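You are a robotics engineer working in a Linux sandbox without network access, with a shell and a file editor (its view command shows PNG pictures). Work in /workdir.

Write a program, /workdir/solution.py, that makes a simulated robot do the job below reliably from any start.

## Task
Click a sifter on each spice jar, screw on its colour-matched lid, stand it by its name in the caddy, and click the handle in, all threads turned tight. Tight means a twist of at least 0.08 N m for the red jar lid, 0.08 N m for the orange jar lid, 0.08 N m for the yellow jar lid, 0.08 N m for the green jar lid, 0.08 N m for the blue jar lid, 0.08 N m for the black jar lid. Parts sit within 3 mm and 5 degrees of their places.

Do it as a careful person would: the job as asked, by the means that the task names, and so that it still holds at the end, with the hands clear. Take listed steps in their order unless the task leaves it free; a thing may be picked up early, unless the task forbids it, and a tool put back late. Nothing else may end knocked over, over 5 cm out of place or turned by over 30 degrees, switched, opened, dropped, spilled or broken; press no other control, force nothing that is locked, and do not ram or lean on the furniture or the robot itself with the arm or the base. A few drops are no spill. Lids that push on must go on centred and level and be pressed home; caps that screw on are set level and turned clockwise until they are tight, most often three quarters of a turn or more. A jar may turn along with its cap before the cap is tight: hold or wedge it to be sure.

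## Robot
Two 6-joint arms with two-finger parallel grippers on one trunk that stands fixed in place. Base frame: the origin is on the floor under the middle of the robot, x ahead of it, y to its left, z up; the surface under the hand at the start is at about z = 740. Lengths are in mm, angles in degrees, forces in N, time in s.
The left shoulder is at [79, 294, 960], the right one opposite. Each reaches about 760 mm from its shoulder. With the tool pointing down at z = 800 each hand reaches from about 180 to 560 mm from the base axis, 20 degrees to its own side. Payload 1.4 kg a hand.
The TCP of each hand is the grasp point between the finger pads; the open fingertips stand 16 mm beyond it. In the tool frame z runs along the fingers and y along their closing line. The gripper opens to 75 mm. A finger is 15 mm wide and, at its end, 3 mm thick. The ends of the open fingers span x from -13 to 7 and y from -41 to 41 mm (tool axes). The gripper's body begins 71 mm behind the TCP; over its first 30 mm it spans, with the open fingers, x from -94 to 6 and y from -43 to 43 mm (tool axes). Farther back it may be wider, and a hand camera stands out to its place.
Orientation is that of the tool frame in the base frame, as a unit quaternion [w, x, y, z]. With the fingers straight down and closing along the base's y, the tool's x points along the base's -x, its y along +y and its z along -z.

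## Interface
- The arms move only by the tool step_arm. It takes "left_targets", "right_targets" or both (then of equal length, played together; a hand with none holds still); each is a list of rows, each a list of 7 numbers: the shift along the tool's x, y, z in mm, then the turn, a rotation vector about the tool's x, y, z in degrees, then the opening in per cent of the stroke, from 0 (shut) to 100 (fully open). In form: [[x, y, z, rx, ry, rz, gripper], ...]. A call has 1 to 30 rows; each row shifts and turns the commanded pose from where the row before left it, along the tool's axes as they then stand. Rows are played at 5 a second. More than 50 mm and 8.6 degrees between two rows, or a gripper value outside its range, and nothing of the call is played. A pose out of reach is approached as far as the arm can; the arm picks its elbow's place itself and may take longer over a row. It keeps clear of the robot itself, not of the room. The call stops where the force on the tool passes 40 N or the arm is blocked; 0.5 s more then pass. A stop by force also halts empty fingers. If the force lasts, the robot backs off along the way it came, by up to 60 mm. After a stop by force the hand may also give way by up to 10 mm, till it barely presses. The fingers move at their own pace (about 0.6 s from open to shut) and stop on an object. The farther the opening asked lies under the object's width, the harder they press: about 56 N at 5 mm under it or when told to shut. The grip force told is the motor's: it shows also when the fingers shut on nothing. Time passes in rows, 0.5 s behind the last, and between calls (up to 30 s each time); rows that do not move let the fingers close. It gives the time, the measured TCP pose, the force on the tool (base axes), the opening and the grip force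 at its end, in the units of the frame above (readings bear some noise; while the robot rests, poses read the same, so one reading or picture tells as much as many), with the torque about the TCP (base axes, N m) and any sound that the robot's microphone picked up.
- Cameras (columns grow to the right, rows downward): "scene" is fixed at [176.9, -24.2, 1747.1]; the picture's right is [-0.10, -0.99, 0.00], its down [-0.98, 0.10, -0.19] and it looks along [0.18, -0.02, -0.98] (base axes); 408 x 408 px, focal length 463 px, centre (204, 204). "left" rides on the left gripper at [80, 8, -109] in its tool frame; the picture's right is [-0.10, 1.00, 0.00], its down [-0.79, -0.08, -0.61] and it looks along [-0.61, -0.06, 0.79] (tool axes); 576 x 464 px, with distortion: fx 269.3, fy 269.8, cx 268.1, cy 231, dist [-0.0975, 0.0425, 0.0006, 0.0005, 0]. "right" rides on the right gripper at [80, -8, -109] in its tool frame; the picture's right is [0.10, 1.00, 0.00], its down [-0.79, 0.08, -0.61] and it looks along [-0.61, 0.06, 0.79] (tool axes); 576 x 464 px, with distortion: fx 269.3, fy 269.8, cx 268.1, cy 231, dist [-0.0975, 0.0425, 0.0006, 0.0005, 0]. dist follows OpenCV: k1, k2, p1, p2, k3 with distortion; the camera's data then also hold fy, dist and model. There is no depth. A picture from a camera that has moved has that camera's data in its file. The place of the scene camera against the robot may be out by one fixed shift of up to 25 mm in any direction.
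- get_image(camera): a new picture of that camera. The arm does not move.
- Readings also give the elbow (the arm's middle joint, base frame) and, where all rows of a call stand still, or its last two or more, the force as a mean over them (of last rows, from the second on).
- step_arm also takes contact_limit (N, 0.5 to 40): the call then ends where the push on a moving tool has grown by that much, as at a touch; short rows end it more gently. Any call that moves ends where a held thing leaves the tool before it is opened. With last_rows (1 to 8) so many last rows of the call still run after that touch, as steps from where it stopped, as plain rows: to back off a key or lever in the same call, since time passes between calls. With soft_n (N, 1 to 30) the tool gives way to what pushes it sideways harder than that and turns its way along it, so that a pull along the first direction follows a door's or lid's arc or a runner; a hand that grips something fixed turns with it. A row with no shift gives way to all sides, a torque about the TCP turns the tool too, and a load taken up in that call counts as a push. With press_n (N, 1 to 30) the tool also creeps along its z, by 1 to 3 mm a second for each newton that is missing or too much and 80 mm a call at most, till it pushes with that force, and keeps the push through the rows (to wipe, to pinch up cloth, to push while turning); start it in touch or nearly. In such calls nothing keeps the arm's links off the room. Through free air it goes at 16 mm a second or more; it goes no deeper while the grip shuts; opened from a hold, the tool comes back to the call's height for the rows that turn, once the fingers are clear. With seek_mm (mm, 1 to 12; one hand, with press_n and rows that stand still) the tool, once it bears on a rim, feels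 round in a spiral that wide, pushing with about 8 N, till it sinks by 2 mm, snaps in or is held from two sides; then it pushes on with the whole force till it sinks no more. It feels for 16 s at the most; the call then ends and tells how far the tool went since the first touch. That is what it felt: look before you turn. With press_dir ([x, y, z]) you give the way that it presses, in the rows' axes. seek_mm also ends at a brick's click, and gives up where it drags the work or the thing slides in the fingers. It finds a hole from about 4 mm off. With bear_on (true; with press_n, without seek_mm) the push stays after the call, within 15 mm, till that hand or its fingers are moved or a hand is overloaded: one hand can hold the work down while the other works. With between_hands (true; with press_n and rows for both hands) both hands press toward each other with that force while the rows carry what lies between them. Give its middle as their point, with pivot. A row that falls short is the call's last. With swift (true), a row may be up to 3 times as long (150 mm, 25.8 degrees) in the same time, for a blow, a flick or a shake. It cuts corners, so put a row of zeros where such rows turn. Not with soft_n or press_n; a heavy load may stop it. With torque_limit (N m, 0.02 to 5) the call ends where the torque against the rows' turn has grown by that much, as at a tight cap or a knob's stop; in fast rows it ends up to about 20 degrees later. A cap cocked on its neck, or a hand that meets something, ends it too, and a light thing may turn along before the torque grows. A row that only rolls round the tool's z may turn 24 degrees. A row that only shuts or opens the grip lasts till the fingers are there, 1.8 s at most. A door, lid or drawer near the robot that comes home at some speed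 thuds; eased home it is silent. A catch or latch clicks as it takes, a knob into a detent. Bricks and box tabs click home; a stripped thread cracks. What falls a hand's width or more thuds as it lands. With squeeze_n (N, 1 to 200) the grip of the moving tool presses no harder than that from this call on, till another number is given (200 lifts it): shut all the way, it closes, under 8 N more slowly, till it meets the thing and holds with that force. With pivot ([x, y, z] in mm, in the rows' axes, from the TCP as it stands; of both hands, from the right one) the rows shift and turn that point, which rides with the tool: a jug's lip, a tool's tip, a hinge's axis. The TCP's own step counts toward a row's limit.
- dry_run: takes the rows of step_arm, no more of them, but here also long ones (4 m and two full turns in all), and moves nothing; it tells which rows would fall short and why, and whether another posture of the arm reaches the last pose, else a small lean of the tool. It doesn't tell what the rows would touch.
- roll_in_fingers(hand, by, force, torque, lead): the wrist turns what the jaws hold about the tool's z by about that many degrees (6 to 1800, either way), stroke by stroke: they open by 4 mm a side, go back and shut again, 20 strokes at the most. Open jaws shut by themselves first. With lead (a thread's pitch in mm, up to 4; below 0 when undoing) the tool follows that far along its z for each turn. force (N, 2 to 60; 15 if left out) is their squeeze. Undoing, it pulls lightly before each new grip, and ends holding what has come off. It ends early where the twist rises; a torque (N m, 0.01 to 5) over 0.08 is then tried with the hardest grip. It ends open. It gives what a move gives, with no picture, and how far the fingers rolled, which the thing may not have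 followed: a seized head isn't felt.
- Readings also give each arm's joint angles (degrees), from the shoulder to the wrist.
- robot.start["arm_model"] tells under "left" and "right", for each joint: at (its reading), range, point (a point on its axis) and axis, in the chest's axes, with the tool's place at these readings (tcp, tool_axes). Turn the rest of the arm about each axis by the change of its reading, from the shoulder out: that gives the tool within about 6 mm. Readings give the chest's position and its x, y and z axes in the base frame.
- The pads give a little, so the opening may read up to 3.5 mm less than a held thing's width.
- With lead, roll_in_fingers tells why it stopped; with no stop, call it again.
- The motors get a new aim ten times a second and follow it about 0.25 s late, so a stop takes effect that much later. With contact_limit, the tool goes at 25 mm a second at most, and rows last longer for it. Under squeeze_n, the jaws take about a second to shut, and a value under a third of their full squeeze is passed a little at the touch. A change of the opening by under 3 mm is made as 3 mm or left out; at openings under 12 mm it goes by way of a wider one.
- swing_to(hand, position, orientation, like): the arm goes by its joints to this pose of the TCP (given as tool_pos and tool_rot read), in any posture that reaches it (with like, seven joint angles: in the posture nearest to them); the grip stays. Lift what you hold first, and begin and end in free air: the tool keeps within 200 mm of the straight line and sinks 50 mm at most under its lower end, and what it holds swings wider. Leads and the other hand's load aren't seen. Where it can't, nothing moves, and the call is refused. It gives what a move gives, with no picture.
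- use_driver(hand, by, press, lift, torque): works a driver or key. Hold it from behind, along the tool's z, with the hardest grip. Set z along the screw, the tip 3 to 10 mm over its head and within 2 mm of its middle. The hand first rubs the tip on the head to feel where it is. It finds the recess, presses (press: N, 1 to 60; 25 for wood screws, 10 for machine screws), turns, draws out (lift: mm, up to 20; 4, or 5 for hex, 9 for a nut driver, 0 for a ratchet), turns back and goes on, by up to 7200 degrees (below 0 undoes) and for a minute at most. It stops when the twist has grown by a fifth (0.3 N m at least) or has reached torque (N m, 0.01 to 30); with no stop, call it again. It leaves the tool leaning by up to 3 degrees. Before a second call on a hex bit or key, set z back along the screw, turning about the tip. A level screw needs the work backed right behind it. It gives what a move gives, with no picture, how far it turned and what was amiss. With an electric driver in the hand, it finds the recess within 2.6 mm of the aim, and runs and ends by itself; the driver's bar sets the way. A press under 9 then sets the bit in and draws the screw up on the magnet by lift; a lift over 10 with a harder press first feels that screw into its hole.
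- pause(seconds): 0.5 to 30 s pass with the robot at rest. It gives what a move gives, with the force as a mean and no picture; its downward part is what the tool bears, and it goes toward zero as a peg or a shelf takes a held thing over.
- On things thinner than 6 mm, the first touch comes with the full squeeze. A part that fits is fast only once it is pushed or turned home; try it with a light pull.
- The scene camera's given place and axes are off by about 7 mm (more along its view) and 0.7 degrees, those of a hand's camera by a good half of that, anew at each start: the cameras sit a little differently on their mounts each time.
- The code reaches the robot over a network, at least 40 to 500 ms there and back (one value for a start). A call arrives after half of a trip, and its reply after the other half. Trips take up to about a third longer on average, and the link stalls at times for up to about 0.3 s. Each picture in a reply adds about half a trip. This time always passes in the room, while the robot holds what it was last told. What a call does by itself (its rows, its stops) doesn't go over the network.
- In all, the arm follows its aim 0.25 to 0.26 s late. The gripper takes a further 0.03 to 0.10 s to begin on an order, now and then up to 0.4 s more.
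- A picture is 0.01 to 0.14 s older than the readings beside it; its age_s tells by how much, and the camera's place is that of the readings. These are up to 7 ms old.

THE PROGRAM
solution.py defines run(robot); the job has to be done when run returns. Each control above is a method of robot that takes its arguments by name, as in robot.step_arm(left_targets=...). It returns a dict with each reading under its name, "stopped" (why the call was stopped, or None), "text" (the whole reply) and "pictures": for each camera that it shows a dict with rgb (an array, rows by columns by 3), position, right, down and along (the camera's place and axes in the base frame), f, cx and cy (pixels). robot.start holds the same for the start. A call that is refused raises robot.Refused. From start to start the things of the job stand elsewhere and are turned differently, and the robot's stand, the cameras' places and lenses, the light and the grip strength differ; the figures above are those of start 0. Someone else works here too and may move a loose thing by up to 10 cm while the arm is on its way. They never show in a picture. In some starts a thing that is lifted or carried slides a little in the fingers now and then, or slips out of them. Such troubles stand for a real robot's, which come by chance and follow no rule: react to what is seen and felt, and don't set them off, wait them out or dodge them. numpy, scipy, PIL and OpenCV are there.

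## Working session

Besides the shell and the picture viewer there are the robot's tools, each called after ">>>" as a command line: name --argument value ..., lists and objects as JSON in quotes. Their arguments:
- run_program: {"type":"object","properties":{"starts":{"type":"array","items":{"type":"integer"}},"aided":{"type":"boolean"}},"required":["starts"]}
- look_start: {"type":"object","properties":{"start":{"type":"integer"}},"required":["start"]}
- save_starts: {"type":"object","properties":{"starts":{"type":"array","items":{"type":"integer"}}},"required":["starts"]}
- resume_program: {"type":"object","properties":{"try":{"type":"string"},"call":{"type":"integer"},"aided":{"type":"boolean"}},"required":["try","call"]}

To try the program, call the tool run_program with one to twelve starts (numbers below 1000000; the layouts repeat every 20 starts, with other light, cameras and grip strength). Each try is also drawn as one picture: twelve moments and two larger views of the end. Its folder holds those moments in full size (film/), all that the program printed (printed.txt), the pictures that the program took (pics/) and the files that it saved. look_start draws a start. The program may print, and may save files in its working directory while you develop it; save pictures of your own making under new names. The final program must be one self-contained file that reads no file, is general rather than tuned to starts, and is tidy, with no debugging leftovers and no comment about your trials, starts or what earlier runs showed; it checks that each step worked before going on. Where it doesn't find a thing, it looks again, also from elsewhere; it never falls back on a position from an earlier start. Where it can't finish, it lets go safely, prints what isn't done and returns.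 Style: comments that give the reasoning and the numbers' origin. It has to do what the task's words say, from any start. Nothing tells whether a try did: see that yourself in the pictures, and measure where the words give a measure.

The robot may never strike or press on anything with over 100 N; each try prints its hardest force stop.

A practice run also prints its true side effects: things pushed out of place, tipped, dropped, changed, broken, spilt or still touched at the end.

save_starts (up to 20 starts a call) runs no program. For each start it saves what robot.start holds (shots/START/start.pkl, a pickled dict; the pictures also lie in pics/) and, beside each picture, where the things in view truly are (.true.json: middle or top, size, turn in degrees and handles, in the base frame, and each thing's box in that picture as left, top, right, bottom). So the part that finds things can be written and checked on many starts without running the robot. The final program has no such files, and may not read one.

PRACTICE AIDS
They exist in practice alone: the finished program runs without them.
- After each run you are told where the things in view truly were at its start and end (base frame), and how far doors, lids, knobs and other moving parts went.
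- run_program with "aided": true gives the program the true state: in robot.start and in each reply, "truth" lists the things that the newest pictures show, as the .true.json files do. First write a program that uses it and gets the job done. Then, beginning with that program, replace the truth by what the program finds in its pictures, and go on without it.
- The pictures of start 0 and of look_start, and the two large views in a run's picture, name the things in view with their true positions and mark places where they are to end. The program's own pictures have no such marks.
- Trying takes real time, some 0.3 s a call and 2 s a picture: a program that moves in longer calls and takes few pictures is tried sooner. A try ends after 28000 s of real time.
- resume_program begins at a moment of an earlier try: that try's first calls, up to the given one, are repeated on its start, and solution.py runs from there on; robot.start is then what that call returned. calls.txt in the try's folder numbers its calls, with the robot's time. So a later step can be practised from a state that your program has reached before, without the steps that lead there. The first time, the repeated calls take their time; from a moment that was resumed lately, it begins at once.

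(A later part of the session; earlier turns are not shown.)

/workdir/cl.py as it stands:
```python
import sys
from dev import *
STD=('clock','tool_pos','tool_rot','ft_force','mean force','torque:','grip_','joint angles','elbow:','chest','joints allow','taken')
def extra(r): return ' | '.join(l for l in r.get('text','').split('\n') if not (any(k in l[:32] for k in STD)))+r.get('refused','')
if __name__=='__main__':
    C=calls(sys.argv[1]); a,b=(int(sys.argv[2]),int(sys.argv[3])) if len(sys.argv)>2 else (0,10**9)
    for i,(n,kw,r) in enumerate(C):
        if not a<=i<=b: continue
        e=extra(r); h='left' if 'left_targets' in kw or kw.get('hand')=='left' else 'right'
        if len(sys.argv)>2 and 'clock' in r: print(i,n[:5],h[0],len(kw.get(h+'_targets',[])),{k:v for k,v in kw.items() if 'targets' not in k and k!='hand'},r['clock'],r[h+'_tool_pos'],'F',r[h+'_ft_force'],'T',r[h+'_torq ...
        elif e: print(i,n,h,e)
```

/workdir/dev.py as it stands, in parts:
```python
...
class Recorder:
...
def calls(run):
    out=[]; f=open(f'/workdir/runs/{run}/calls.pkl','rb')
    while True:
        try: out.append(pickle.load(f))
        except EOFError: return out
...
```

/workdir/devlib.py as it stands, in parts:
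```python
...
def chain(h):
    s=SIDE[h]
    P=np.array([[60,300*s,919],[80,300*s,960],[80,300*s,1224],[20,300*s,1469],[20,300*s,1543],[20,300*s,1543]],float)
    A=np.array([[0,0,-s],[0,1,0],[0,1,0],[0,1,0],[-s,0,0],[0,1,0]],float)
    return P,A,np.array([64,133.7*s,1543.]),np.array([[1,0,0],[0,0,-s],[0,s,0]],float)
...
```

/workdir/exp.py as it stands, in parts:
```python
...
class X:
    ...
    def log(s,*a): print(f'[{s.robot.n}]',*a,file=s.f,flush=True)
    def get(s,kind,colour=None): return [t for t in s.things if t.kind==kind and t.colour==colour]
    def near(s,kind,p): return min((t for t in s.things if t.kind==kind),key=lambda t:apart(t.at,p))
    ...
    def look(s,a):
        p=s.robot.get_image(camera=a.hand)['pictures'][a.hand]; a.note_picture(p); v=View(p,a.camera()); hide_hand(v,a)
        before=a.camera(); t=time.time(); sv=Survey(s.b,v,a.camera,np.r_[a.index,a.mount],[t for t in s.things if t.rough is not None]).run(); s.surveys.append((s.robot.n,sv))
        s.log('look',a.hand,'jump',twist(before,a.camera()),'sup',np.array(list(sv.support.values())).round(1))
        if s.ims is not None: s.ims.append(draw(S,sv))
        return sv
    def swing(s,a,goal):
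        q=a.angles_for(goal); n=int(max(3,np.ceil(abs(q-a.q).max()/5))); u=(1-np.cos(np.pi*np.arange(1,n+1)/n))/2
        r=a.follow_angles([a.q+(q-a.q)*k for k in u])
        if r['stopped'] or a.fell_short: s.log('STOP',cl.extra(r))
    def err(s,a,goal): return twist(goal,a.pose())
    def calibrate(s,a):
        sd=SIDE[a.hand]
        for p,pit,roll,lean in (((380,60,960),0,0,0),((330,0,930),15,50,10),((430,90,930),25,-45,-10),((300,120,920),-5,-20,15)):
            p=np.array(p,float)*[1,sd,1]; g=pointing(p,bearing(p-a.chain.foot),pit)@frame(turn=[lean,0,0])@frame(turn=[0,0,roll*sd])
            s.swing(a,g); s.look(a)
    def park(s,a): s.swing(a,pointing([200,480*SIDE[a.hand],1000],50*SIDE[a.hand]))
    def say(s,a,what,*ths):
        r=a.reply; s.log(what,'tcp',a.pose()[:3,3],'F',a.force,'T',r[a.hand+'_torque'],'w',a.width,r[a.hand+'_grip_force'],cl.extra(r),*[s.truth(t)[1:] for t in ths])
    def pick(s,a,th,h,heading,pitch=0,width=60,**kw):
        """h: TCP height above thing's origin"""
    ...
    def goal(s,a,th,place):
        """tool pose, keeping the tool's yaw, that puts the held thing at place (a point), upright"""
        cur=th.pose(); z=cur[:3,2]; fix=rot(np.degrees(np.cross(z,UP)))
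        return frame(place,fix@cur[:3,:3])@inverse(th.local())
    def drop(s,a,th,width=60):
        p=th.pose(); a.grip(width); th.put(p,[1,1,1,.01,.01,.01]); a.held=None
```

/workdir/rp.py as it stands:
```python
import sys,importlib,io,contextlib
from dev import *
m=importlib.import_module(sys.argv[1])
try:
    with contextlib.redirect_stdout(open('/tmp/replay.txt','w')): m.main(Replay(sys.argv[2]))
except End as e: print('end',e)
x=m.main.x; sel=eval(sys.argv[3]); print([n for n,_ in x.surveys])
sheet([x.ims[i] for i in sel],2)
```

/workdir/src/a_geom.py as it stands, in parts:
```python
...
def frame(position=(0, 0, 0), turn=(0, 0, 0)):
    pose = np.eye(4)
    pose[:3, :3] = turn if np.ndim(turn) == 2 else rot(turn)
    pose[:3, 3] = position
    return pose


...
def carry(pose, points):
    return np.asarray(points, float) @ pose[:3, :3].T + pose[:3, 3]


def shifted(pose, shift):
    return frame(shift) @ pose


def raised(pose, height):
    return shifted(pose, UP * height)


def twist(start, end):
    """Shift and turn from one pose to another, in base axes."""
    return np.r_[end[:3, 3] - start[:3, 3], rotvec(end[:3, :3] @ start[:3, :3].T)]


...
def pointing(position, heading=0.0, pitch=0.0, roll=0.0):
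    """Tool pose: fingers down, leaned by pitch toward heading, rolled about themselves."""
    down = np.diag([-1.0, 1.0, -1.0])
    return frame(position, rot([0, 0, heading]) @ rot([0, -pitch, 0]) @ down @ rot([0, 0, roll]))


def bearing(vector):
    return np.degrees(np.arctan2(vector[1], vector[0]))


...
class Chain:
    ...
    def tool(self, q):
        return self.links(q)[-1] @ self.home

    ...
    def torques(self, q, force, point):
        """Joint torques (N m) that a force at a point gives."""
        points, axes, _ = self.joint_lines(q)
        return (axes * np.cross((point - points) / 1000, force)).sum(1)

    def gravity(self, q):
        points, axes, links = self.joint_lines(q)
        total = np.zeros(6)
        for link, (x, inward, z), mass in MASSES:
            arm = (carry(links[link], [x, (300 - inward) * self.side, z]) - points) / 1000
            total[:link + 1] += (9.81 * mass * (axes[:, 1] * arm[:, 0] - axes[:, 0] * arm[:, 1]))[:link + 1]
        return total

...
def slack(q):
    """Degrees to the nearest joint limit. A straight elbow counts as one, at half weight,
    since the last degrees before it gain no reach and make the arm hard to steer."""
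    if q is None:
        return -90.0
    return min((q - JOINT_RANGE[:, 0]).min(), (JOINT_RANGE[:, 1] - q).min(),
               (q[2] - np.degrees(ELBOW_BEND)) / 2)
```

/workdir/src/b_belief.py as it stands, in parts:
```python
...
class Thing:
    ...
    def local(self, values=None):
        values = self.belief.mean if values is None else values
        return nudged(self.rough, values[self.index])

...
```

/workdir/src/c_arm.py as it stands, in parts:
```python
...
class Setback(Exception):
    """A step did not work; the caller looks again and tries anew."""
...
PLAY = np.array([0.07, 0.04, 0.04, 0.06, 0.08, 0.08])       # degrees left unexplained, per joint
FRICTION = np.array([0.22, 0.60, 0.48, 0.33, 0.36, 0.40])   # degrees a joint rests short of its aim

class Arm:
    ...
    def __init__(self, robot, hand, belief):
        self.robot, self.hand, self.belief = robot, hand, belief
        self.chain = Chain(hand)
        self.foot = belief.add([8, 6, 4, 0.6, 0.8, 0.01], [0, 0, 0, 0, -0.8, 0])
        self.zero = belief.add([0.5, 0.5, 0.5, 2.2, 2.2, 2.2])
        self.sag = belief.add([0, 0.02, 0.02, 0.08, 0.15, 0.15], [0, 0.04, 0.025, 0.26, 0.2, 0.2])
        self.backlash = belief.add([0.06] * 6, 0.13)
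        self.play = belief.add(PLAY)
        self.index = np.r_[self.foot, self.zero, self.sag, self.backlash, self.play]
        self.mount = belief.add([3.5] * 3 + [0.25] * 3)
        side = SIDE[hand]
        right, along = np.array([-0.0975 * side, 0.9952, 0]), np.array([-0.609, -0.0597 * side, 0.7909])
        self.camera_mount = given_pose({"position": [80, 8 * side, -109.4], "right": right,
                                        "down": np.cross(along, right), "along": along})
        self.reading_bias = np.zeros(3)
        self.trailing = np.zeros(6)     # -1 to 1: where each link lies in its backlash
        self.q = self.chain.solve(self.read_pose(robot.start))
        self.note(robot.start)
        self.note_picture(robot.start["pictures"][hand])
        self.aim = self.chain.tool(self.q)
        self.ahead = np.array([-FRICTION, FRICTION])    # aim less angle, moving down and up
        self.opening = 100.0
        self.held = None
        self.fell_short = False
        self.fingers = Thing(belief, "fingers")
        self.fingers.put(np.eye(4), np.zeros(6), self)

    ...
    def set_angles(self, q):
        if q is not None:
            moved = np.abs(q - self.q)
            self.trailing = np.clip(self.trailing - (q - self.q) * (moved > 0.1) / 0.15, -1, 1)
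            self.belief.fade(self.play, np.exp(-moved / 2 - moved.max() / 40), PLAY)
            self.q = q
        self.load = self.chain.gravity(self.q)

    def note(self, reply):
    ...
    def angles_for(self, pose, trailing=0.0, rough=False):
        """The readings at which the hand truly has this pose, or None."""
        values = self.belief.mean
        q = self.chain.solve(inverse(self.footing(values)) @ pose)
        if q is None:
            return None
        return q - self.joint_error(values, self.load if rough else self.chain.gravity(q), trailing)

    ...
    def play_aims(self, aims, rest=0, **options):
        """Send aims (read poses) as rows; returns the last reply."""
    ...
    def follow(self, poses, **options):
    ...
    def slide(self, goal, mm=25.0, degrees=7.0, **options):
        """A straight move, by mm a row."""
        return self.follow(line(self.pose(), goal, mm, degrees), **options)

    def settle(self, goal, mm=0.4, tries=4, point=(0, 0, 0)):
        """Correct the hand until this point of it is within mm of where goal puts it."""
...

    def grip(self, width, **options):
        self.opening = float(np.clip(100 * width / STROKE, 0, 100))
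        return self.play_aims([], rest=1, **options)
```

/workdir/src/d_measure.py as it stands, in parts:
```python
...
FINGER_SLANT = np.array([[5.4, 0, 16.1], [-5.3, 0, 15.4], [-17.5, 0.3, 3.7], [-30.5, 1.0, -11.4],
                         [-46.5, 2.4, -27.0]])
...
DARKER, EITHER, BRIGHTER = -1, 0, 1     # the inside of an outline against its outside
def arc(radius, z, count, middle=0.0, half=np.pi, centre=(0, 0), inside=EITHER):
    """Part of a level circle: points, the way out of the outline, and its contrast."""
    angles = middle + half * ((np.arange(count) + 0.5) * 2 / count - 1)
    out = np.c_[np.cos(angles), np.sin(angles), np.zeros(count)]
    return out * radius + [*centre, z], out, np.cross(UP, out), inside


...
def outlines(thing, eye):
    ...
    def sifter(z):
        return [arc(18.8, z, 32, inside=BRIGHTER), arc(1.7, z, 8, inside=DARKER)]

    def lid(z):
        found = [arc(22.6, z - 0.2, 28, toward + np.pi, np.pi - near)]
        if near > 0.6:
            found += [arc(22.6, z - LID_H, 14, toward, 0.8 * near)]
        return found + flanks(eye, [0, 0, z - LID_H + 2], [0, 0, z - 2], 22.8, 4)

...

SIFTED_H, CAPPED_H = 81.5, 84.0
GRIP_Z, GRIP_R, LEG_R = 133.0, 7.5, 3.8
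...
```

```bash
cd /workdir && cat runs/007_start0/log.txt; python rp.py e3 007_start0 "[4,5,6,7,8,9]"
```

```text
[0] mount [ 1.09 -2.56 -0.74  0.05  0.21 -0.22] [0.31 0.49 0.42 0.12 0.13 0.14] dict_values([np.float64(0.825)])
[0] mount [-2.99  1.43  2.85  0.27 -0.05 -0.12] [0.27 0.46 0.37 0.11 0.12 0.14] dict_values([np.float64(0.9625)])
[3] look right jump [-1.01  1.84  1.99 -1.11  0.14 -1.65] sup [0.9 0.6 0.6 0.6 0.7 1.  1.  1.  0.9 1.  1.  1. ]
[5] look right jump [ 0.57 -1.02 -1.02  0.16  0.15  0.02] sup [0.9 1.  1.  1.  1.  0.9 1.  1.  1. ]
[7] look right jump [-0.06  1.01 -1.33  0.13  0.27 -0.23] sup [0.9 0.6 0.4 0.3 0.6 0.3 1.  1. ]
[9] look right jump [-0.26  0.73 -0.07  0.1  -0.13 -0.05] sup [0.9 0.6 0.7 0.5 0.7 0.6 1.  1.  1.  1.  1.  1.  1.  1. ]
[12] look right jump [-1.03 -0.74  0.61 -0.01  0.07  0.1 ] sup [0.5 1.  1.  1.  1.  1.  1.  1. ]
[14] look right jump [-0.14 -0.32  0.01 -0.15  0.04 -0.12] sup [0.2 0.9 1.  1.  1.  1.  1. ]
[15] grasp err [ 0.1  -0.63  0.38 -0.11 -0.04 -0.04]
[16] gripped tcp [ 282.89 -102.99  756.98] F [ 0.33 -0.17  0.71] T [0.04, 0.02, 0.02] w 36.5 27.4  ([283.0, -103.0, 745.0], -78.0, 0, [740.0, 749.0])
[17] lifted tcp [ 281.92 -103.13  866.34] F [-0.2 -0.1 -2.6] T [0.06, 0.0, -0.02] w 36.5 27.4  ([282.0, -104.0, 854.0], -78.0, 1, [849.0, 859.0])
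[19] look right jump [ 0.06 -0.07  0.35 -0.06 -0.02 -0.02] sup [0.7 0.4 0.4 0.3 0.8 0.6 1.  1.  0.5 1.  1.  1.  1.  1. ]
[19] inhand [ 0.4  -0.   -0.07  0.02 -0.86  0.  ]
[21] look right jump [ 0.12  0.2   0.13  0.06 -0.06  0.1 ] sup [0.4 0.7 0.5 1.  1.  0.5 1.  1.  1.  1.  1. ]
[21] inhand [ 0.48  0.04 -0.08 -0.05 -0.97  0.  ]
[24] err [-1.04 -0.56 -0.91 -0.1   0.21  0.  ]
[25] look right jump [-0.31  0.13  0.18  0.09  0.09 -0.01] sup [0.4 0.7 0.4 1.  1.  0.6 1.  1.  1.  1.  1. ]
[25] err [-1.33 -0.28 -0.89 -0.16  0.24 -0.  ]
[25] over tcp [ 342.3  -175.41  837.95] F [-2.5 -0.6 -0.6] T [0.03, -0.04, 0.02] w 36.5 26.8  ([342.0, -176.0, 825.0], -77.0, 1, [820.0, 831.0]) ([343.0, -175.0, 780.0], 26.0, 0, [740.0, 820.0])
[26] down tcp [ 343.91 -174.97  832.95] F [0.3 0.8 1.1] T [-0.01, 0.01, -0.03] w 36.5 27.1  ([343.0, -175.0, 820.0], -77.0, 1, [815.0, 825.0]) ([343.0, -175.0, 780.0], 26.0, 0, [740.0, 820.0])
[27] down tcp [ 343.66 -174.39  830.53] F [1.4 0.7 2.6] T [-0.06, -0.01, 0.02] w 36.5 26.7  ([343.0, -175.0, 818.0], -77.0, 1, [813.0, 823.0]) ([343.0, -175.0, 780.0], 26.0, 0, [740.0, 820.0])
[28] press 5 tcp [ 343.72 -174.56  830.03] F [0.24 0.01 5.21] T [0.0, -0.03, -0.01] w 36.5 26.9  ([343.0, -175.0, 818.0], -77.0, 1, [813.0, 823.0]) ([343.0, -175.0, 780.0], 26.0, 0, [740.0, 820.0])
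[30] press 10 tcp [ 343.43 -174.37  829.43] F [0.49 0.25 9.46] T [-0.03, -0.03, 0.01] w 36.5 27.4  ([343.0, -175.0, 818.0], -78.0, 1, [813.0, 823.0]) ([343.0, -175.0, 780.0], 26.0, 0, [740.0, 820.0])
[32] press 15 tcp [ 343.44 -174.38  828.93] F [ 0.81  0.28 13.94] T [-0.03, 0.05, -0.01] w 36.5 27.1  ([343.0, -175.0, 818.0], -78.0, 0, [813.0, 822.0]) ([343.0, -175.0, 780.0], 26.0, 0, [740.0, 820.0])
[34] press 20 tcp [ 343.44 -174.11  827.12] F [ 0.99 -0.05 17.79] T [-0.05, 0.1, 0.02] w 36.2 27.0 heard: snap ([343.0, -175.0, 817.0], -78.0, 0, [812.0, 821.0]) ([343.0, -175.0, 780.0], 25.0, 0, [740.0, 820.0])
[36] press 28 tcp [ 343.46 -174.33  824.71] F [-0.08 -0.48 23.86] T [-0.05, 0.05, 0.02] w 36.5 27.3  ([343.0, -175.0, 817.0], -79.0, 0, [812.0, 821.0]) ([343.0, -175.0, 780.0], 25.0, 0, [740.0, 820.0])
[38] open tcp [ 345.   -174.07  827.26] F [0.33 0.15 0.64] T [0.0, 0.04, -0.03] w 60.5 0.0  ([344.0, -175.0, 817.0], -79.0, 0, [812.0, 821.0]) ([344.0, -175.0, 780.0], 25.0, 0, [740.0, 820.0])
[40] look right jump [ 0.02 -0.08 -0.53 -0.08  0.01  0.02] sup [0.2 0.6 1.  1.  0.9 1.  1.  1.  1. ]
[40] end tcp [ 343.43 -175.1   821.96] F [ 0.5 -1.1 -2.1] T [0.0, -0.06, 0.04] w 60.5 0.0  ([344.0, -175.0, 817.0], -79.0, 0, [812.0, 821.0]) ([344.0, -175.0, 780.0], 25.0, 0, [740.0, 820.0])
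[3, 5, 7, 9, 12, 14, 19, 21, 25, 40]
```

View /workdir/v/a.png

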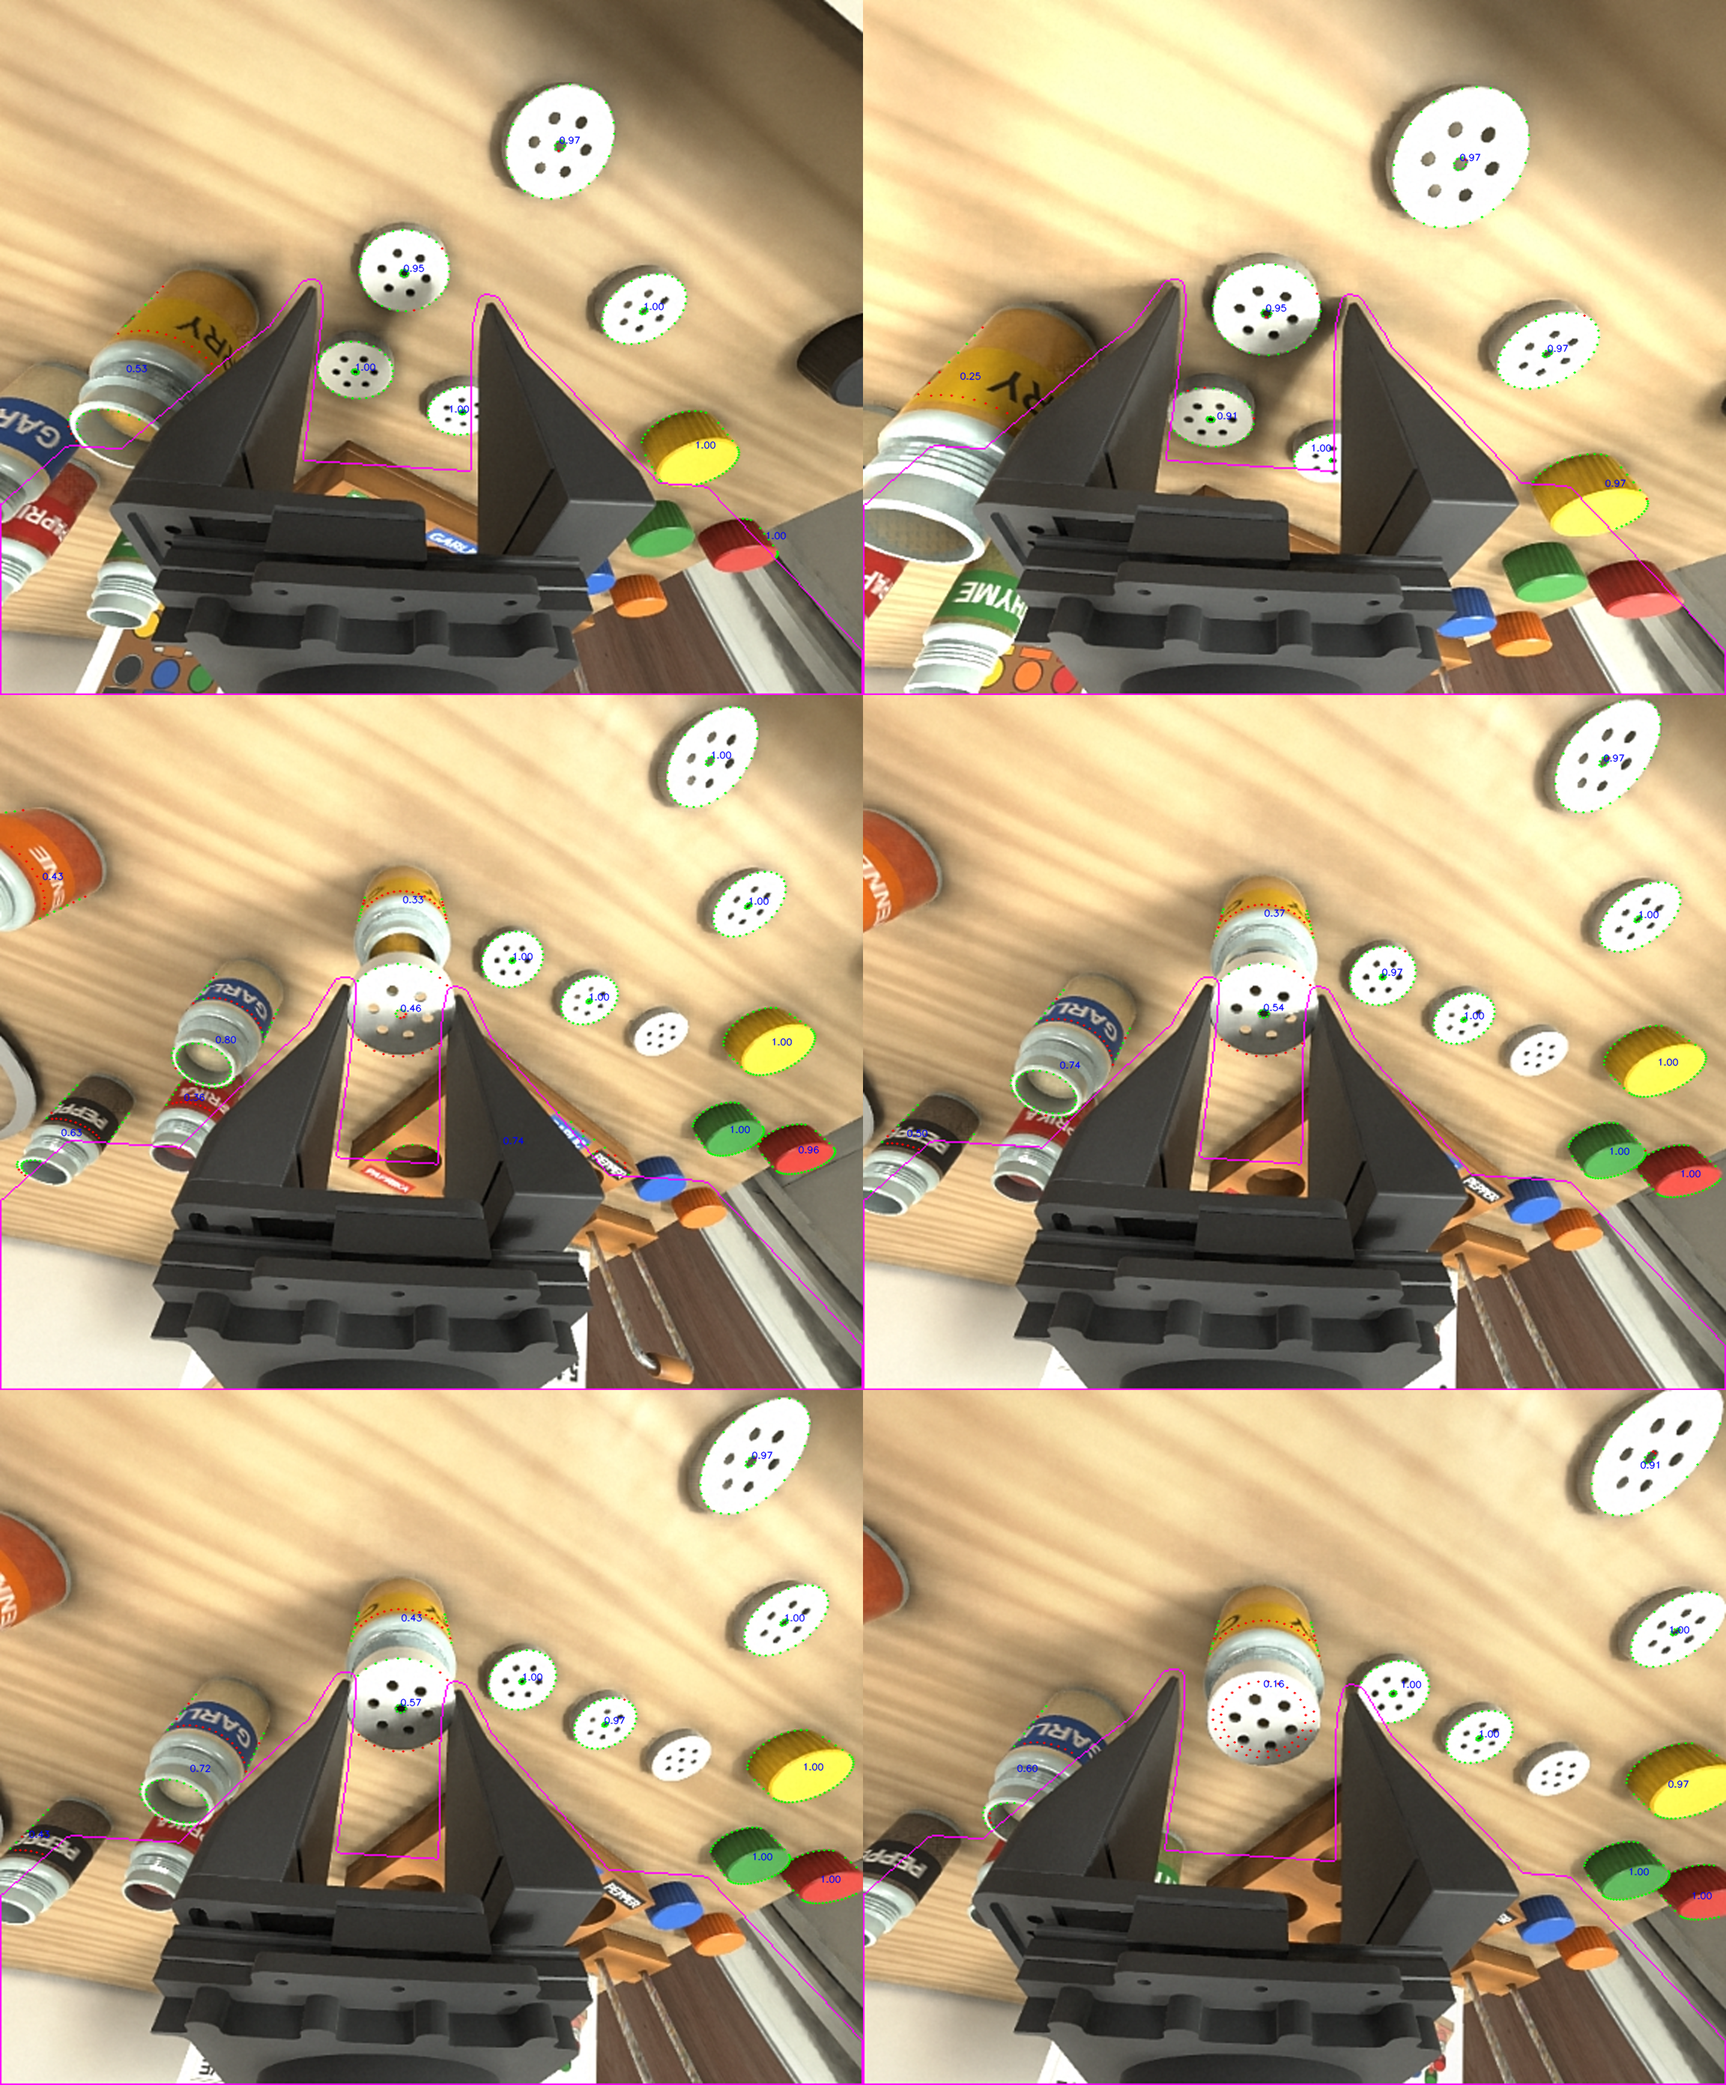

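```bash
cd /workdir && python cl.py 007_start0 20 40; python - <<'E'
import dev
C=dev.calls('007_start0')
for i in (38,39): print(C[i][1]); 
print(C[34][2]['text'])
E
```

```text
20 step_ r 4 {} 34.1 [343.7, -173.2, 844.1] F [-1.6, -0.6, 1.5] T [-0.07, -0.01, -0.01] w 36.5 
22 step_ r 3 {} 36.0 [344.4, -173.0, 839.2] F [0.5, -0.4, 1.3] T [0.0, 0.03, -0.05] w 36.5 
23 step_ r 2 {} 37.1 [342.5, -172.8, 837.3] F [0.2, -0.3, 1.4] T [0.0, 0.05, 0.0] w 36.5 
24 step_ r 2 {} 38.2 [341.7, -173.0, 837.0] F [-2.5, -0.6, -0.6] T [0.03, -0.04, 0.02] w 36.5 
26 step_ r 4 {} 40.4 [344.1, -172.3, 831.8] F [0.3, 0.8, 1.1] T [-0.01, 0.01, -0.03] w 36.5 
27 step_ r 3 {} 41.7 [343.8, -171.7, 829.4] F [1.4, 0.7, 2.6] T [-0.06, -0.01, 0.02] w 36.5 
28 step_ r 6 {'press_n': 5} 43.6 [344.1, -172.4, 828.9] F [0.3, 0.6, 5.7] T [0.0, -0.03, -0.01] w 36.5 
30 step_ r 6 {'press_n': 10} 45.9 [343.8, -172.2, 828.3] F [1.9, 1.0, 10.6] T [-0.03, -0.03, 0.01] w 36.5 
32 step_ r 6 {'press_n': 15} 48.1 [343.8, -172.2, 827.8] F [1.2, 0.4, 15.8] T [-0.03, 0.05, -0.01] w 36.5 
34 step_ r 6 {'press_n': 20} 50.3 [343.8, -171.9, 826.0] F [0.6, -0.4, 17.5] T [-0.05, 0.1, 0.02] w 36.2 heard: snap
36 step_ r 6 {'press_n': 28} 52.6 [343.8, -172.1, 823.6] F [-0.5, -0.7, 27.4] T [-0.05, 0.05, 0.02] w 36.5 
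38 step_ r 1 {} 54.8 [344.8, -172.1, 826.3] F [0.2, -0.1, 0.2] T [0.0, 0.04, -0.03] w 60.5 
39 step_ r 2 {} 55.9 [342.6, -171.9, 821.2] F [0.5, -1.1, -2.1] T [0.0, -0.06, 0.04] w 60.5 
{'right_targets': [[0.0, 0.0, 0.0, 0.0, 0.0, 0.0, 80.0]]}
{'right_targets': [[-6.143190873619176, 0.7706097446680928, -28.01513943131522, -0.03965622822823972, -1.985880606115338, -0.04592956499970551, 80.0], [-0.06393366399424849, 0.5167922042456894, -20.120699804077162, -0.00018715111444049995, -0.0017142670026069845, -0.009166413559525778, 80.0]]}
clock: 50.3
left_tool_pos: [199.9, 480.0, 999.5]
left_tool_rot: [-0.004, -0.422, 0.907, 0.01]
left_ft_force: [1.2, 0.4, -1.1]
left_mean force: [0.9, 0.67, 0.32]
left_torque: [0.02, 0.01, 0.03]
left_grip_width: 74.9
left_grip_force: 0.0
left_joint angles: [-51.1, 0.0, 0.0, 100.1, 79.8, 91.2, -1.2]
left_elbow: [72.8, 315.9, 1224.0]
right_tool_pos: [343.8, -171.9, 826.0]
right_tool_rot: [-0.002, -0.191, 0.982, 0.009]
right_ft_force: [0.6, -0.4, 17.5]
right_mean force: [0.99, -0.05, 17.79]
right_torque: [-0.05, 0.1, 0.02]
right_grip_width: 36.2
right_grip_force: 27.0
right_joint angles: [23.5, 26.7, 0.0, 108.0, 45.3, 88.9, 1.5]
right_elbow: [187.0, -244.9, 1196.1]
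right joints allow a turn about the tool's z of: [120.0, -120.0]
chest position: [-0.4, -0.0, 960.0]
chest axes: [[1.0, 0.0, 0.0002], [0.0, 1.0, -0.0001], [-0.0002, 0.0001, 1.0]]
heard: snap
```

```bash
cd /workdir && cat > solution.py <<'E'
import sys; sys.path.insert(0,'/workdir')
import cl
def run(robot):
    def go(rows,**kw):
        r=robot.step_arm(right_targets=rows,**kw); print(len(rows),rows[0],kw,r['clock'],r['right_tool_pos'],r['right_ft_force'],r['right_joint angles'],cl.extra(r)); return r
    go([[0,0,0,0,0,0,80]]*3)
    go([[0,0,-1,0,0,0,80]]+[[0,0,0,0,0,0,80]]*3)
    go([[0,0,-20,0,0,0,80]]+[[0,0,0,0,0,0,80]]*3)
    go([[0,0,-20,0,0,0,80]]+[[0,0,0,0,0,0,80]]*3)
    go([[0,0,-20,0,0,0,80]]+[[0,0,0,0,0,0,80]]*3)
E
```

```text
(no output)
```

>>> resume_program --try "007_start0" --call 38

```text
start 0: the program ran to its end; ended at 62 s after 5 calls; force stops 0; side effects: none; picture: runs/008_start0/film.png
truly, at the start (base frame, mm): spice caddy middle [507.0, -5.0, 755.0], turned 75.0 degrees; paprika jar middle [531.0, -250.0, 780.0], turned -115.0 degrees; cayenne jar middle [397.0, -361.0, 780.0], turned -12.0 degrees; curry jar middle [343.0, -175.0, 780.0], turned 26.0 degrees; thyme jar middle [531.0, -175.0, 780.0], turned -115.0 degrees; garlic jar middle [438.0, -244.0, 780.0], turned -80.0 degrees; pepper jar middle [593.0, -334.0, 780.0], turned -76.0 degrees; sifter middle [343.0, -101.0, 745.0], turned -4.0 degrees; red jar lid middle [382.0, 246.0, 751.0], turned 167.0 degrees; sifter middle [283.0, -103.0, 745.0], turned -78.0 degrees; orange jar lid middle [492.0, 251.0, 751.0], turned 24.0 degrees; sifter middle [214.0, -76.0, 745.0], turned -71.0 degrees; yellow jar lid middle [312.0, 104.0, 751.0], turned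 27.0 degrees; sifter middle [344.0, -38.0, 745.0], turned -86.0 degrees; green jar lid middle [390.0, 163.0, 751.0], turned 0.0 degrees; sifter middle [251.0, 3.0, 745.0], turned -86.0 degrees
truly, at the end (base frame, mm): spice caddy middle [507.0, -5.0, 755.0], turned 75.0 degrees; paprika jar middle [531.0, -250.0, 780.0], turned -115.0 degrees; cayenne jar middle [397.0, -361.0, 780.0], turned -12.0 degrees; curry jar middle [344.0, -175.0, 780.0], turned 25.0 degrees; thyme jar middle [531.0, -175.0, 780.0], turned -115.0 degrees; garlic jar middle [438.0, -244.0, 780.0], turned -80.0 degrees; pepper jar middle [593.0, -334.0, 780.0], turned -76.0 degrees; sifter middle [343.0, -101.0, 745.0], turned -4.0 degrees; red jar lid middle [382.0, 246.0, 751.0], turned 167.0 degrees; sifter middle [344.0, -175.0, 817.0], turned -79.0 degrees; orange jar lid middle [492.0, 251.0, 751.0], turned 24.0 degrees; sifter middle [214.0, -76.0, 745.0], turned -71.0 degrees; yellow jar lid middle [312.0, 104.0, 751.0], turned 27.0 degrees; sifter middle [344.0, -38.0, 745.0], turned -86.0 degrees; green jar lid middle [390.0, 163.0, 751.0], turned 0.0 degrees; sifter middle [251.0, 3.0, 745.0], turned -86.0 degrees
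3 [0, 0, 0, 0, 0, 0, 80] {} 56.1 [344.9, -172.1, 826.2] [-0.3, -0.4, 1.2] [23.4, 26.6, 0.0, 108.0, 45.1, 89.0, 1.4] 
4 [0, 0, -1, 0, 0, 0, 80] {} 57.6 [343.0, -172.2, 784.2] [-0.4, 0.3, 1.0] [23.5, 32.2, 0.0, 110.8, 37.5, 88.9, 1.5] 
4 [0, 0, -20, 0, 0, 0, 80] {} 59.1 [336.0, -175.2, 794.5] [0.0, -0.6, -0.8] [23.5, 30.9, 0.0, 110.4, 40.8, 88.9, 1.4] 
4 [0, 0, -20, 0, 0, 0, 80] {} 60.7 [339.0, -174.2, 815.1] [0.1, -0.3, -0.2] [23.5, 28.4, 0.0, 108.6, 44.6, 88.9, 1.4] 
4 [0, 0, -20, 0, 0, 0, 80] {} 62.3 [339.4, -174.8, 835.3] [1.1, 0.3, -1.3] [23.4, 26.3, 0.0, 106.6, 48.8, 88.9, 1.4]
```

```bash
cd /workdir
python - <<'E'
p='src/c_arm.py'; s=open(p).read()
s=s.replace('''FRICTION = np''','''# The joints give like springs (degrees per N m): 80 N m/rad in the arm, 10 in the wrist.
GIVE = np.degrees(1 / np.array([80.0, 80.0, 80.0, 10.0, 10.0, 10.0]))
FRICTION = np''')
s=s.replace('''        self.load = self.chain.gravity(self.q)
''','''        self.load = self.chain.gravity(self.q) - self.push
''')
s=s.replace('''        self.reading_bias = np.zeros(3)
''','''        self.reading_bias = np.zeros(3)
        self.push = np.zeros(6)         # joint torques with which the hand bears on something
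''')
s=s.replace('''    def grip(self''','''    def bear(self, poses, forces, point, rest=0, **options):
        """Hold these poses while pushing down with these forces at a point of the hand."""
        aims, last = [], self.q
        for pose, force in zip(poses, forces):
            q = self.angles_for(pose)
            if slack(q) < 0.5:
                raise Setback(f"out of the {self.hand} arm's reach")
            self.push = self.chain.torques(q, -force * UP, carry(self.chain.tool(q), point))
            q = q + self.belief.mean[self.sag] * self.push
            aims.append(self.chain.tool(q + GIVE * self.push + FRICTION * np.clip((q - last) / 0.3, -1, 1)))
            last = q
        return self.play_aims(aims, rest, **options)

    def grip(self''')
open(p,'w').write(s)
p='src/d_measure.py'; s=open(p).read()
s=s.replace("return [arc(18.8, z, 32, inside=BRIGHTER), arc(1.7, z, 8, inside=DARKER)]","return [arc(18.8, z, 32), arc(1.7, z, 8)]")
s=s.replace("SIFTED_H, CAPPED_H = 81.5, 84.0","SIFTED_H, CAPPED_H = 81.3, 84.0")
open(p,'w').write(s)
E
cat > e3.py <<'E'
from exp import *
def main(robot):
    x=X(robot); main.x=x
    x.park(x.L); a=x.R; x.calibrate(a)
    sf=x.near('sifter',(283,-103)); jar=x.get('jar','yellow')[0]; lid=x.get('lid','yellow')[0]
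    x.pick(a,sf,17.5,20,squeeze_n=30)
    G=lambda h: x.goal(a,sf,jar.at+UP*(80+h))
    a.slide(G(30)); x.look(a)
    a.slide(G(4),mm=6); x.look(a); x.log('err',x.err(a,G(4)))
    a.slide(G(-7),mm=1.5,learn=False); x.say(a,'down',sf,jar); x.log('err',x.err(a,G(-7)))
    P=G(-7.5); pt=sf.local()[:3,3]
    for n in (5,12,18,24):
        a.bear([P]*3,[n]*3,pt,rest=3); x.say(a,'press %d'%n,sf,jar); x.log('err',x.err(a,P))
        if 'snap' in a.reply['text']: break
    a.bear([P]*4,[15,8,3,0],pt); x.say(a,'eased',sf,jar)
    x.drop(a,sf); sf.rough=None; jar.top='sifter'; x.say(a,'open',sf,jar); a.slide(raised(a.pose(),50)); x.look(a); x.say(a,'end',sf,jar)
    x.pick(a,lid,20,60,width=66,squeeze_n=40)
    hd=bearing(jar.at-a.chain.foot)
    def G(h,roll):
        g=pointing([0,0,0],hd,0,roll); z=(g@lid.local())[:3,2]; g=frame(turn=rot(np.degrees(np.cross(z,UP))))@g
        return shifted(g,jar.at+UP*h-(g@lid.local())[:3,3])
    x.swing(a,G(115,-100)); x.look(a); x.log('inhand',twist(lid.rough,lid.local()))
    a.slide(G(86,-100),mm=6); x.look(a); x.log('err',x.err(a,G(86,-100)))
    for h in (76,70,66,62):
        a.slide(G(h,-100),mm=1.5,learn=False); x.say(a,'down %d'%h,lid,jar); x.log('err',x.err(a,G(h,-100)))
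        if x.err(a,G(h,-100))[2]>2: break
    x.look(a)
    pt=lid.local()[:3,3]; h=lid.at[2]-740
    a.bear([G(h,-100)]*2,[4,8],pt,rest=2); x.say(a,'press',lid,jar)
    for stroke in range(3):
        for r in range(-100,100,25):
            h=lid.at[2]-740
            a.bear([G(h,r+k) for k in (6,12,18,25)],[8 if stroke==0 else 18]*4,pt,rest=2); x.say(a,'turn %d'%(r+25),lid,jar)
        x.look(a); h=lid.at[2]-740
        a.bear([G(h,100)]*3,[8,3,0],pt); a.grip(62); x.say(a,'open',lid,jar)
        if stroke==2: break
        a.follow([G(h,r) for r in range(92,-101,-8)]); a.settle(G(h,-100),.8,2); a.grip(0); x.say(a,'regrip',lid,jar)
    x.drop(a,lid,62); lid.rough=None; jar.top='lid'; a.slide(raised(a.pose(),50)); x.look(a); x.say(a,'end',lid,jar)
E
cat > solution.py <<'E'
import sys; sys.path.insert(0,'/workdir')
import e3 as e, dev
def run(robot): e.main(dev.Recorder(robot))
E
```

```text
(no output)
```

>>> run_program --starts '[0]' --aided true

```text
start 0: the program crashed; ended at 48 s after 30 calls; force stops 0; side effects: none; picture: runs/009_start0/film.png
truly, at the start (base frame, mm): spice caddy middle [507.0, -5.0, 755.0], turned 75.0 degrees; paprika jar middle [531.0, -250.0, 780.0], turned -115.0 degrees; cayenne jar middle [397.0, -361.0, 780.0], turned -12.0 degrees; curry jar middle [343.0, -175.0, 780.0], turned 26.0 degrees; thyme jar middle [531.0, -175.0, 780.0], turned -115.0 degrees; garlic jar middle [438.0, -244.0, 780.0], turned -80.0 degrees; pepper jar middle [593.0, -334.0, 780.0], turned -76.0 degrees; sifter middle [343.0, -101.0, 745.0], turned -4.0 degrees; red jar lid middle [382.0, 246.0, 751.0], turned 167.0 degrees; sifter middle [283.0, -103.0, 745.0], turned -78.0 degrees; orange jar lid middle [492.0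, 251.0, 751.0], turned 24.0 degrees; sifter middle [214.0, -76.0, 745.0], turned -71.0 degrees; yellow jar lid middle [312.0, 104.0, 751.0], turned 27.0 degrees; sifter middle [344.0, -38.0, 745.0], turned -86.0 degrees; green jar lid middle [390.0, 163.0, 751.0], turned 0.0 degrees; sifter middle [251.0, 3.0, 745.0], turned -86.0 degrees
truly, at the end (base frame, mm): spice caddy middle [507.0, -5.0, 755.0], turned 75.0 degrees; paprika jar middle [531.0, -250.0, 780.0], turned -115.0 degrees; cayenne jar middle [397.0, -361.0, 780.0], turned -12.0 degrees; curry jar middle [343.0, -175.0, 780.0], turned 25.0 degrees; thyme jar middle [531.0, -175.0, 780.0], turned -115.0 degrees; garlic jar middle [438.0, -244.0, 780.0], turned -80.0 degrees; pepper jar middle [593.0, -334.0, 780.0], turned -76.0 degrees; sifter middle [343.0, -101.0, 745.0], turned -4.0 degrees; red jar lid middle [382.0, 246.0, 751.0], turned 167.0 degrees; sifter middle [343.0, -175.0, 817.0], turned -79.0 degrees; orange jar lid middle [492.0, 251.0, 751.0], turned 24.0 degrees; sifter middle [214.0, -76.0, 745.0], turned -71.0 degrees; yellow jar lid middle [312.0, 104.0, 751.0], turned 27.0 degrees; sifter middle [344.0, -38.0, 745.0], turned -86.0 degrees; green jar lid middle [390.0, 163.0, 751.0], turned 0.0 degrees; sifter middle [251.0, 3.0, 745.0], turned -86.0 degrees
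Traceback (most recent call last):
  File "solution.py", line 3, in run
    def run(robot): e.main(dev.Recorder(robot))
                    ~~~~~~^^^^^^^^^^^^^^^^^^^^^
  File "/workdir/e3.py", line 17, in main
    x.pick(a,lid,20,60,width=66,squeeze_n=40)
    ~~~~~~^^^^^^^^^^^^^^^^^^^^^^^^^^^^^^^^^^^
  File "/workdir/exp.py", line 43, in pick
    a.opening=100*width/75; s.swing(a,raised(G(),110)); a.slide(raised(G(),35)); s.look(a)
                            ~~~~~~~^^^^^^^^^^^^^^^^^^^
  File "/workdir/exp.py", line 28, in swing
    q=a.angles_for(goal); n=int(max(3,np.ceil(abs(q-a.q).max()/5))); u=(1-np.cos(np.pi*np.arange(1,n+1)/n))/2
                                                  ~^~~~
TypeError: unsupported operand type(s) for -: 'NoneType' and 'float'
```

```bash
cd /workdir; tail -n +10 runs/009_start0/log.txt | sed 's/, \[740.0, 820.0\]//; s/\.0,/,/g; s/\.0\]/]/g' | cut -c1-220
```

```text
[17] gripped tcp [288.51 -98.55 759.93] F [ 0.69  0.24 -0.74] T [0.02, 0.02, 0.01] w 35.8 27.4  ([282, -101, 745], -78, 0, [740, 750])
[18] lifted tcp [287.39 -99.01 870.34] F [-0.2 -0.3 -2.6] T [0.01, -0.04, 0] w 35.8 27.8  ([282, -101, 855], -78, 0, [851, 860])
[20] look right jump [ 0.14 -0.   -0.07  0.01 -0.09  0.02] sup [0.9 0.6 0.4 0.4 0.8 0.6 1.  1.  0.8 1.  1.  1.  1.  1.  1. ]
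[22] look right jump [-0.09  0.03  0.13 -0.07  0.01  0.06] sup [0.9 0.2 0.4 0.7 0.6 1.  1.  0.9 1.  1.  1.  1.  1. ]
[22] err [ 1.6   0.56  2.29 -0.17  0.04  0.  ]
[23] down tcp [ 348.47 -173.32  832.83] F [ 1.2 -0.2  2.6] T [-0.07, 0, 0.01] w 35.8 27.1  ([343, -176, 818], -79, 1, [813, 823]) ([343, -175, 780], 26, 0)
[23] err [-0.55 -0.16  0.06 -0.1  -0.01  0.  ]
[24] press 5 tcp [ 348.39 -173.03  832.83] F [-0.6  -0.36  4.74] T [-0.08, 0.06, -0.02] w 35.8 27.3  ([343, -176, 818], -79, 1, [813, 823]) ([343, -175, 780], 26, 0)
[24] err [-0.62  0.13  0.56 -0.09 -0.11  0.  ]
[25] press 12 tcp [ 348.66 -172.92  832.58] F [ 0.38  0.15 11.63] T [-0.07, 0.11, -0.01] w 35.8 27.3  ([343, -176, 818], -79, 1, [813, 823]) ([343, -175, 780], 26, 0)
[25] err [-0.36  0.24  0.31 -0.08 -0.02  0.11]
[26] press 18 tcp [ 349.33 -172.84  831.14] F [-0.5   0.6  16.17] T [-0.1, 0.13, 0.01] w 35.8 27.0 heard: snap ([343, -176, 817], -79, 0, [812, 821]) ([343, -176, 780], 25, 0)
[26] err [ 0.32  0.33 -1.14 -0.03 -0.16  0.11]
[27] eased tcp [ 348.96 -172.5   831.78] F [-0.3  0.1  0.6] T [0, -0.04, 0.02] w 35.8 27.3  ([343, -176, 817], -79, 0, [812, 821]) ([343, -176, 780], 25, 0)
[28] open tcp [ 349.06 -172.5   831.78] F [ 0.05  0.05 -0.48] T [-0.03, 0, 0.01] w 59.8 0.1  ([343, -175, 817], -79, 0, [812, 821]) ([343, -175, 780], 25, 0)
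[30] look right jump [ 0.04 -0.11 -0.2   0.01 -0.   -0.05] sup [0.9 0.5 0.4 0.6 0.4 0.8 0.6 1.  0.9 1.  1.  1.  1.  1.  1. ]
[30] end tcp [ 348.3  -173.41  881.02] F [-0.1  0.  -1.2] T [0.02, -0.04, 0] w 59.8 0.1  ([343, -175, 817], -79, 0, [812, 821]) ([343, -175, 780], 25, 0)
```

```bash
cd /workdir && head -n 10 runs/009_start0/log.txt | cut -c1-200; sed -i 's/^except End as e/except Exception as e: print(repr(e))\nexcept End as e/; s/^sheet(\[x.ims\[i\] for i in sel\],2)/k=float(sys.argv[4]) if len(sys.argv)>4 else .7; sheet([cv2.resize(x.ims[i],None,fx=k,fy=k,interpolation=cv2.INTER_AREA) for i in sel],2)/' rp.py; python rp.py e3 009_start0 "[0,1,4,5]"
```

```text
[0] mount [ 1.09 -2.56 -0.74  0.05  0.21 -0.22] [0.31 0.49 0.42 0.12 0.13 0.14] dict_values([np.float64(0.825)])
[0] mount [-2.99  1.43  2.85  0.27 -0.05 -0.12] [0.27 0.46 0.37 0.11 0.12 0.14] dict_values([np.float64(0.9625)])
[3] look right jump [-1.06  1.43  1.94 -1.13  0.2  -1.62] sup [0.9 0.6 0.6 0.6 0.7 1.  1.  1.  0.9 1.  1.  1. ]
[5] look right jump [ 0.69 -0.85 -1.02  0.26  0.13  0.02] sup [0.9 1.  1.  1.  1.  0.9 1.  1.  1. ]
[7] look right jump [-0.29  1.09 -1.32  0.13  0.16 -0.24] sup [0.9 0.6 0.5 0.4 0.7 0.3 1. ]
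[9] look right jump [-0.33  1.24 -0.15  0.12 -0.26 -0.06] sup [0.9 0.6 0.7 0.5 0.7 0.6 1.  1.  1.  1.  1.  1.  1.  1. ]
[12] look right jump [-0.72 -1.03  0.72  0.02  0.    0.  ] sup [0.5 1.  1.  1.  1.  1.  1.  1. ]
[14] look right jump [-0.27 -0.28  0.13 -0.09  0.09 -0.08] sup [0.2 0.9 1.  0.9 1.  1.  1. ]
[16] grasp err [ 2.81  2.16  0.47  0.23 -0.22  0.22]
[17] gripped tcp [288.51 -98.55 759.93] F [ 0.69  0.24 -0.74] T [0.02, 0.02, 0.01] w 35.8 27.4  ([282.0, -101.0, 745.0], -78.0, 0, [740.0, 750.0])
TypeError("unsupported operand type(s) for -: 'NoneType' and 'float'")
[3, 5, 7, 9, 12, 14, 20, 22, 30]
```

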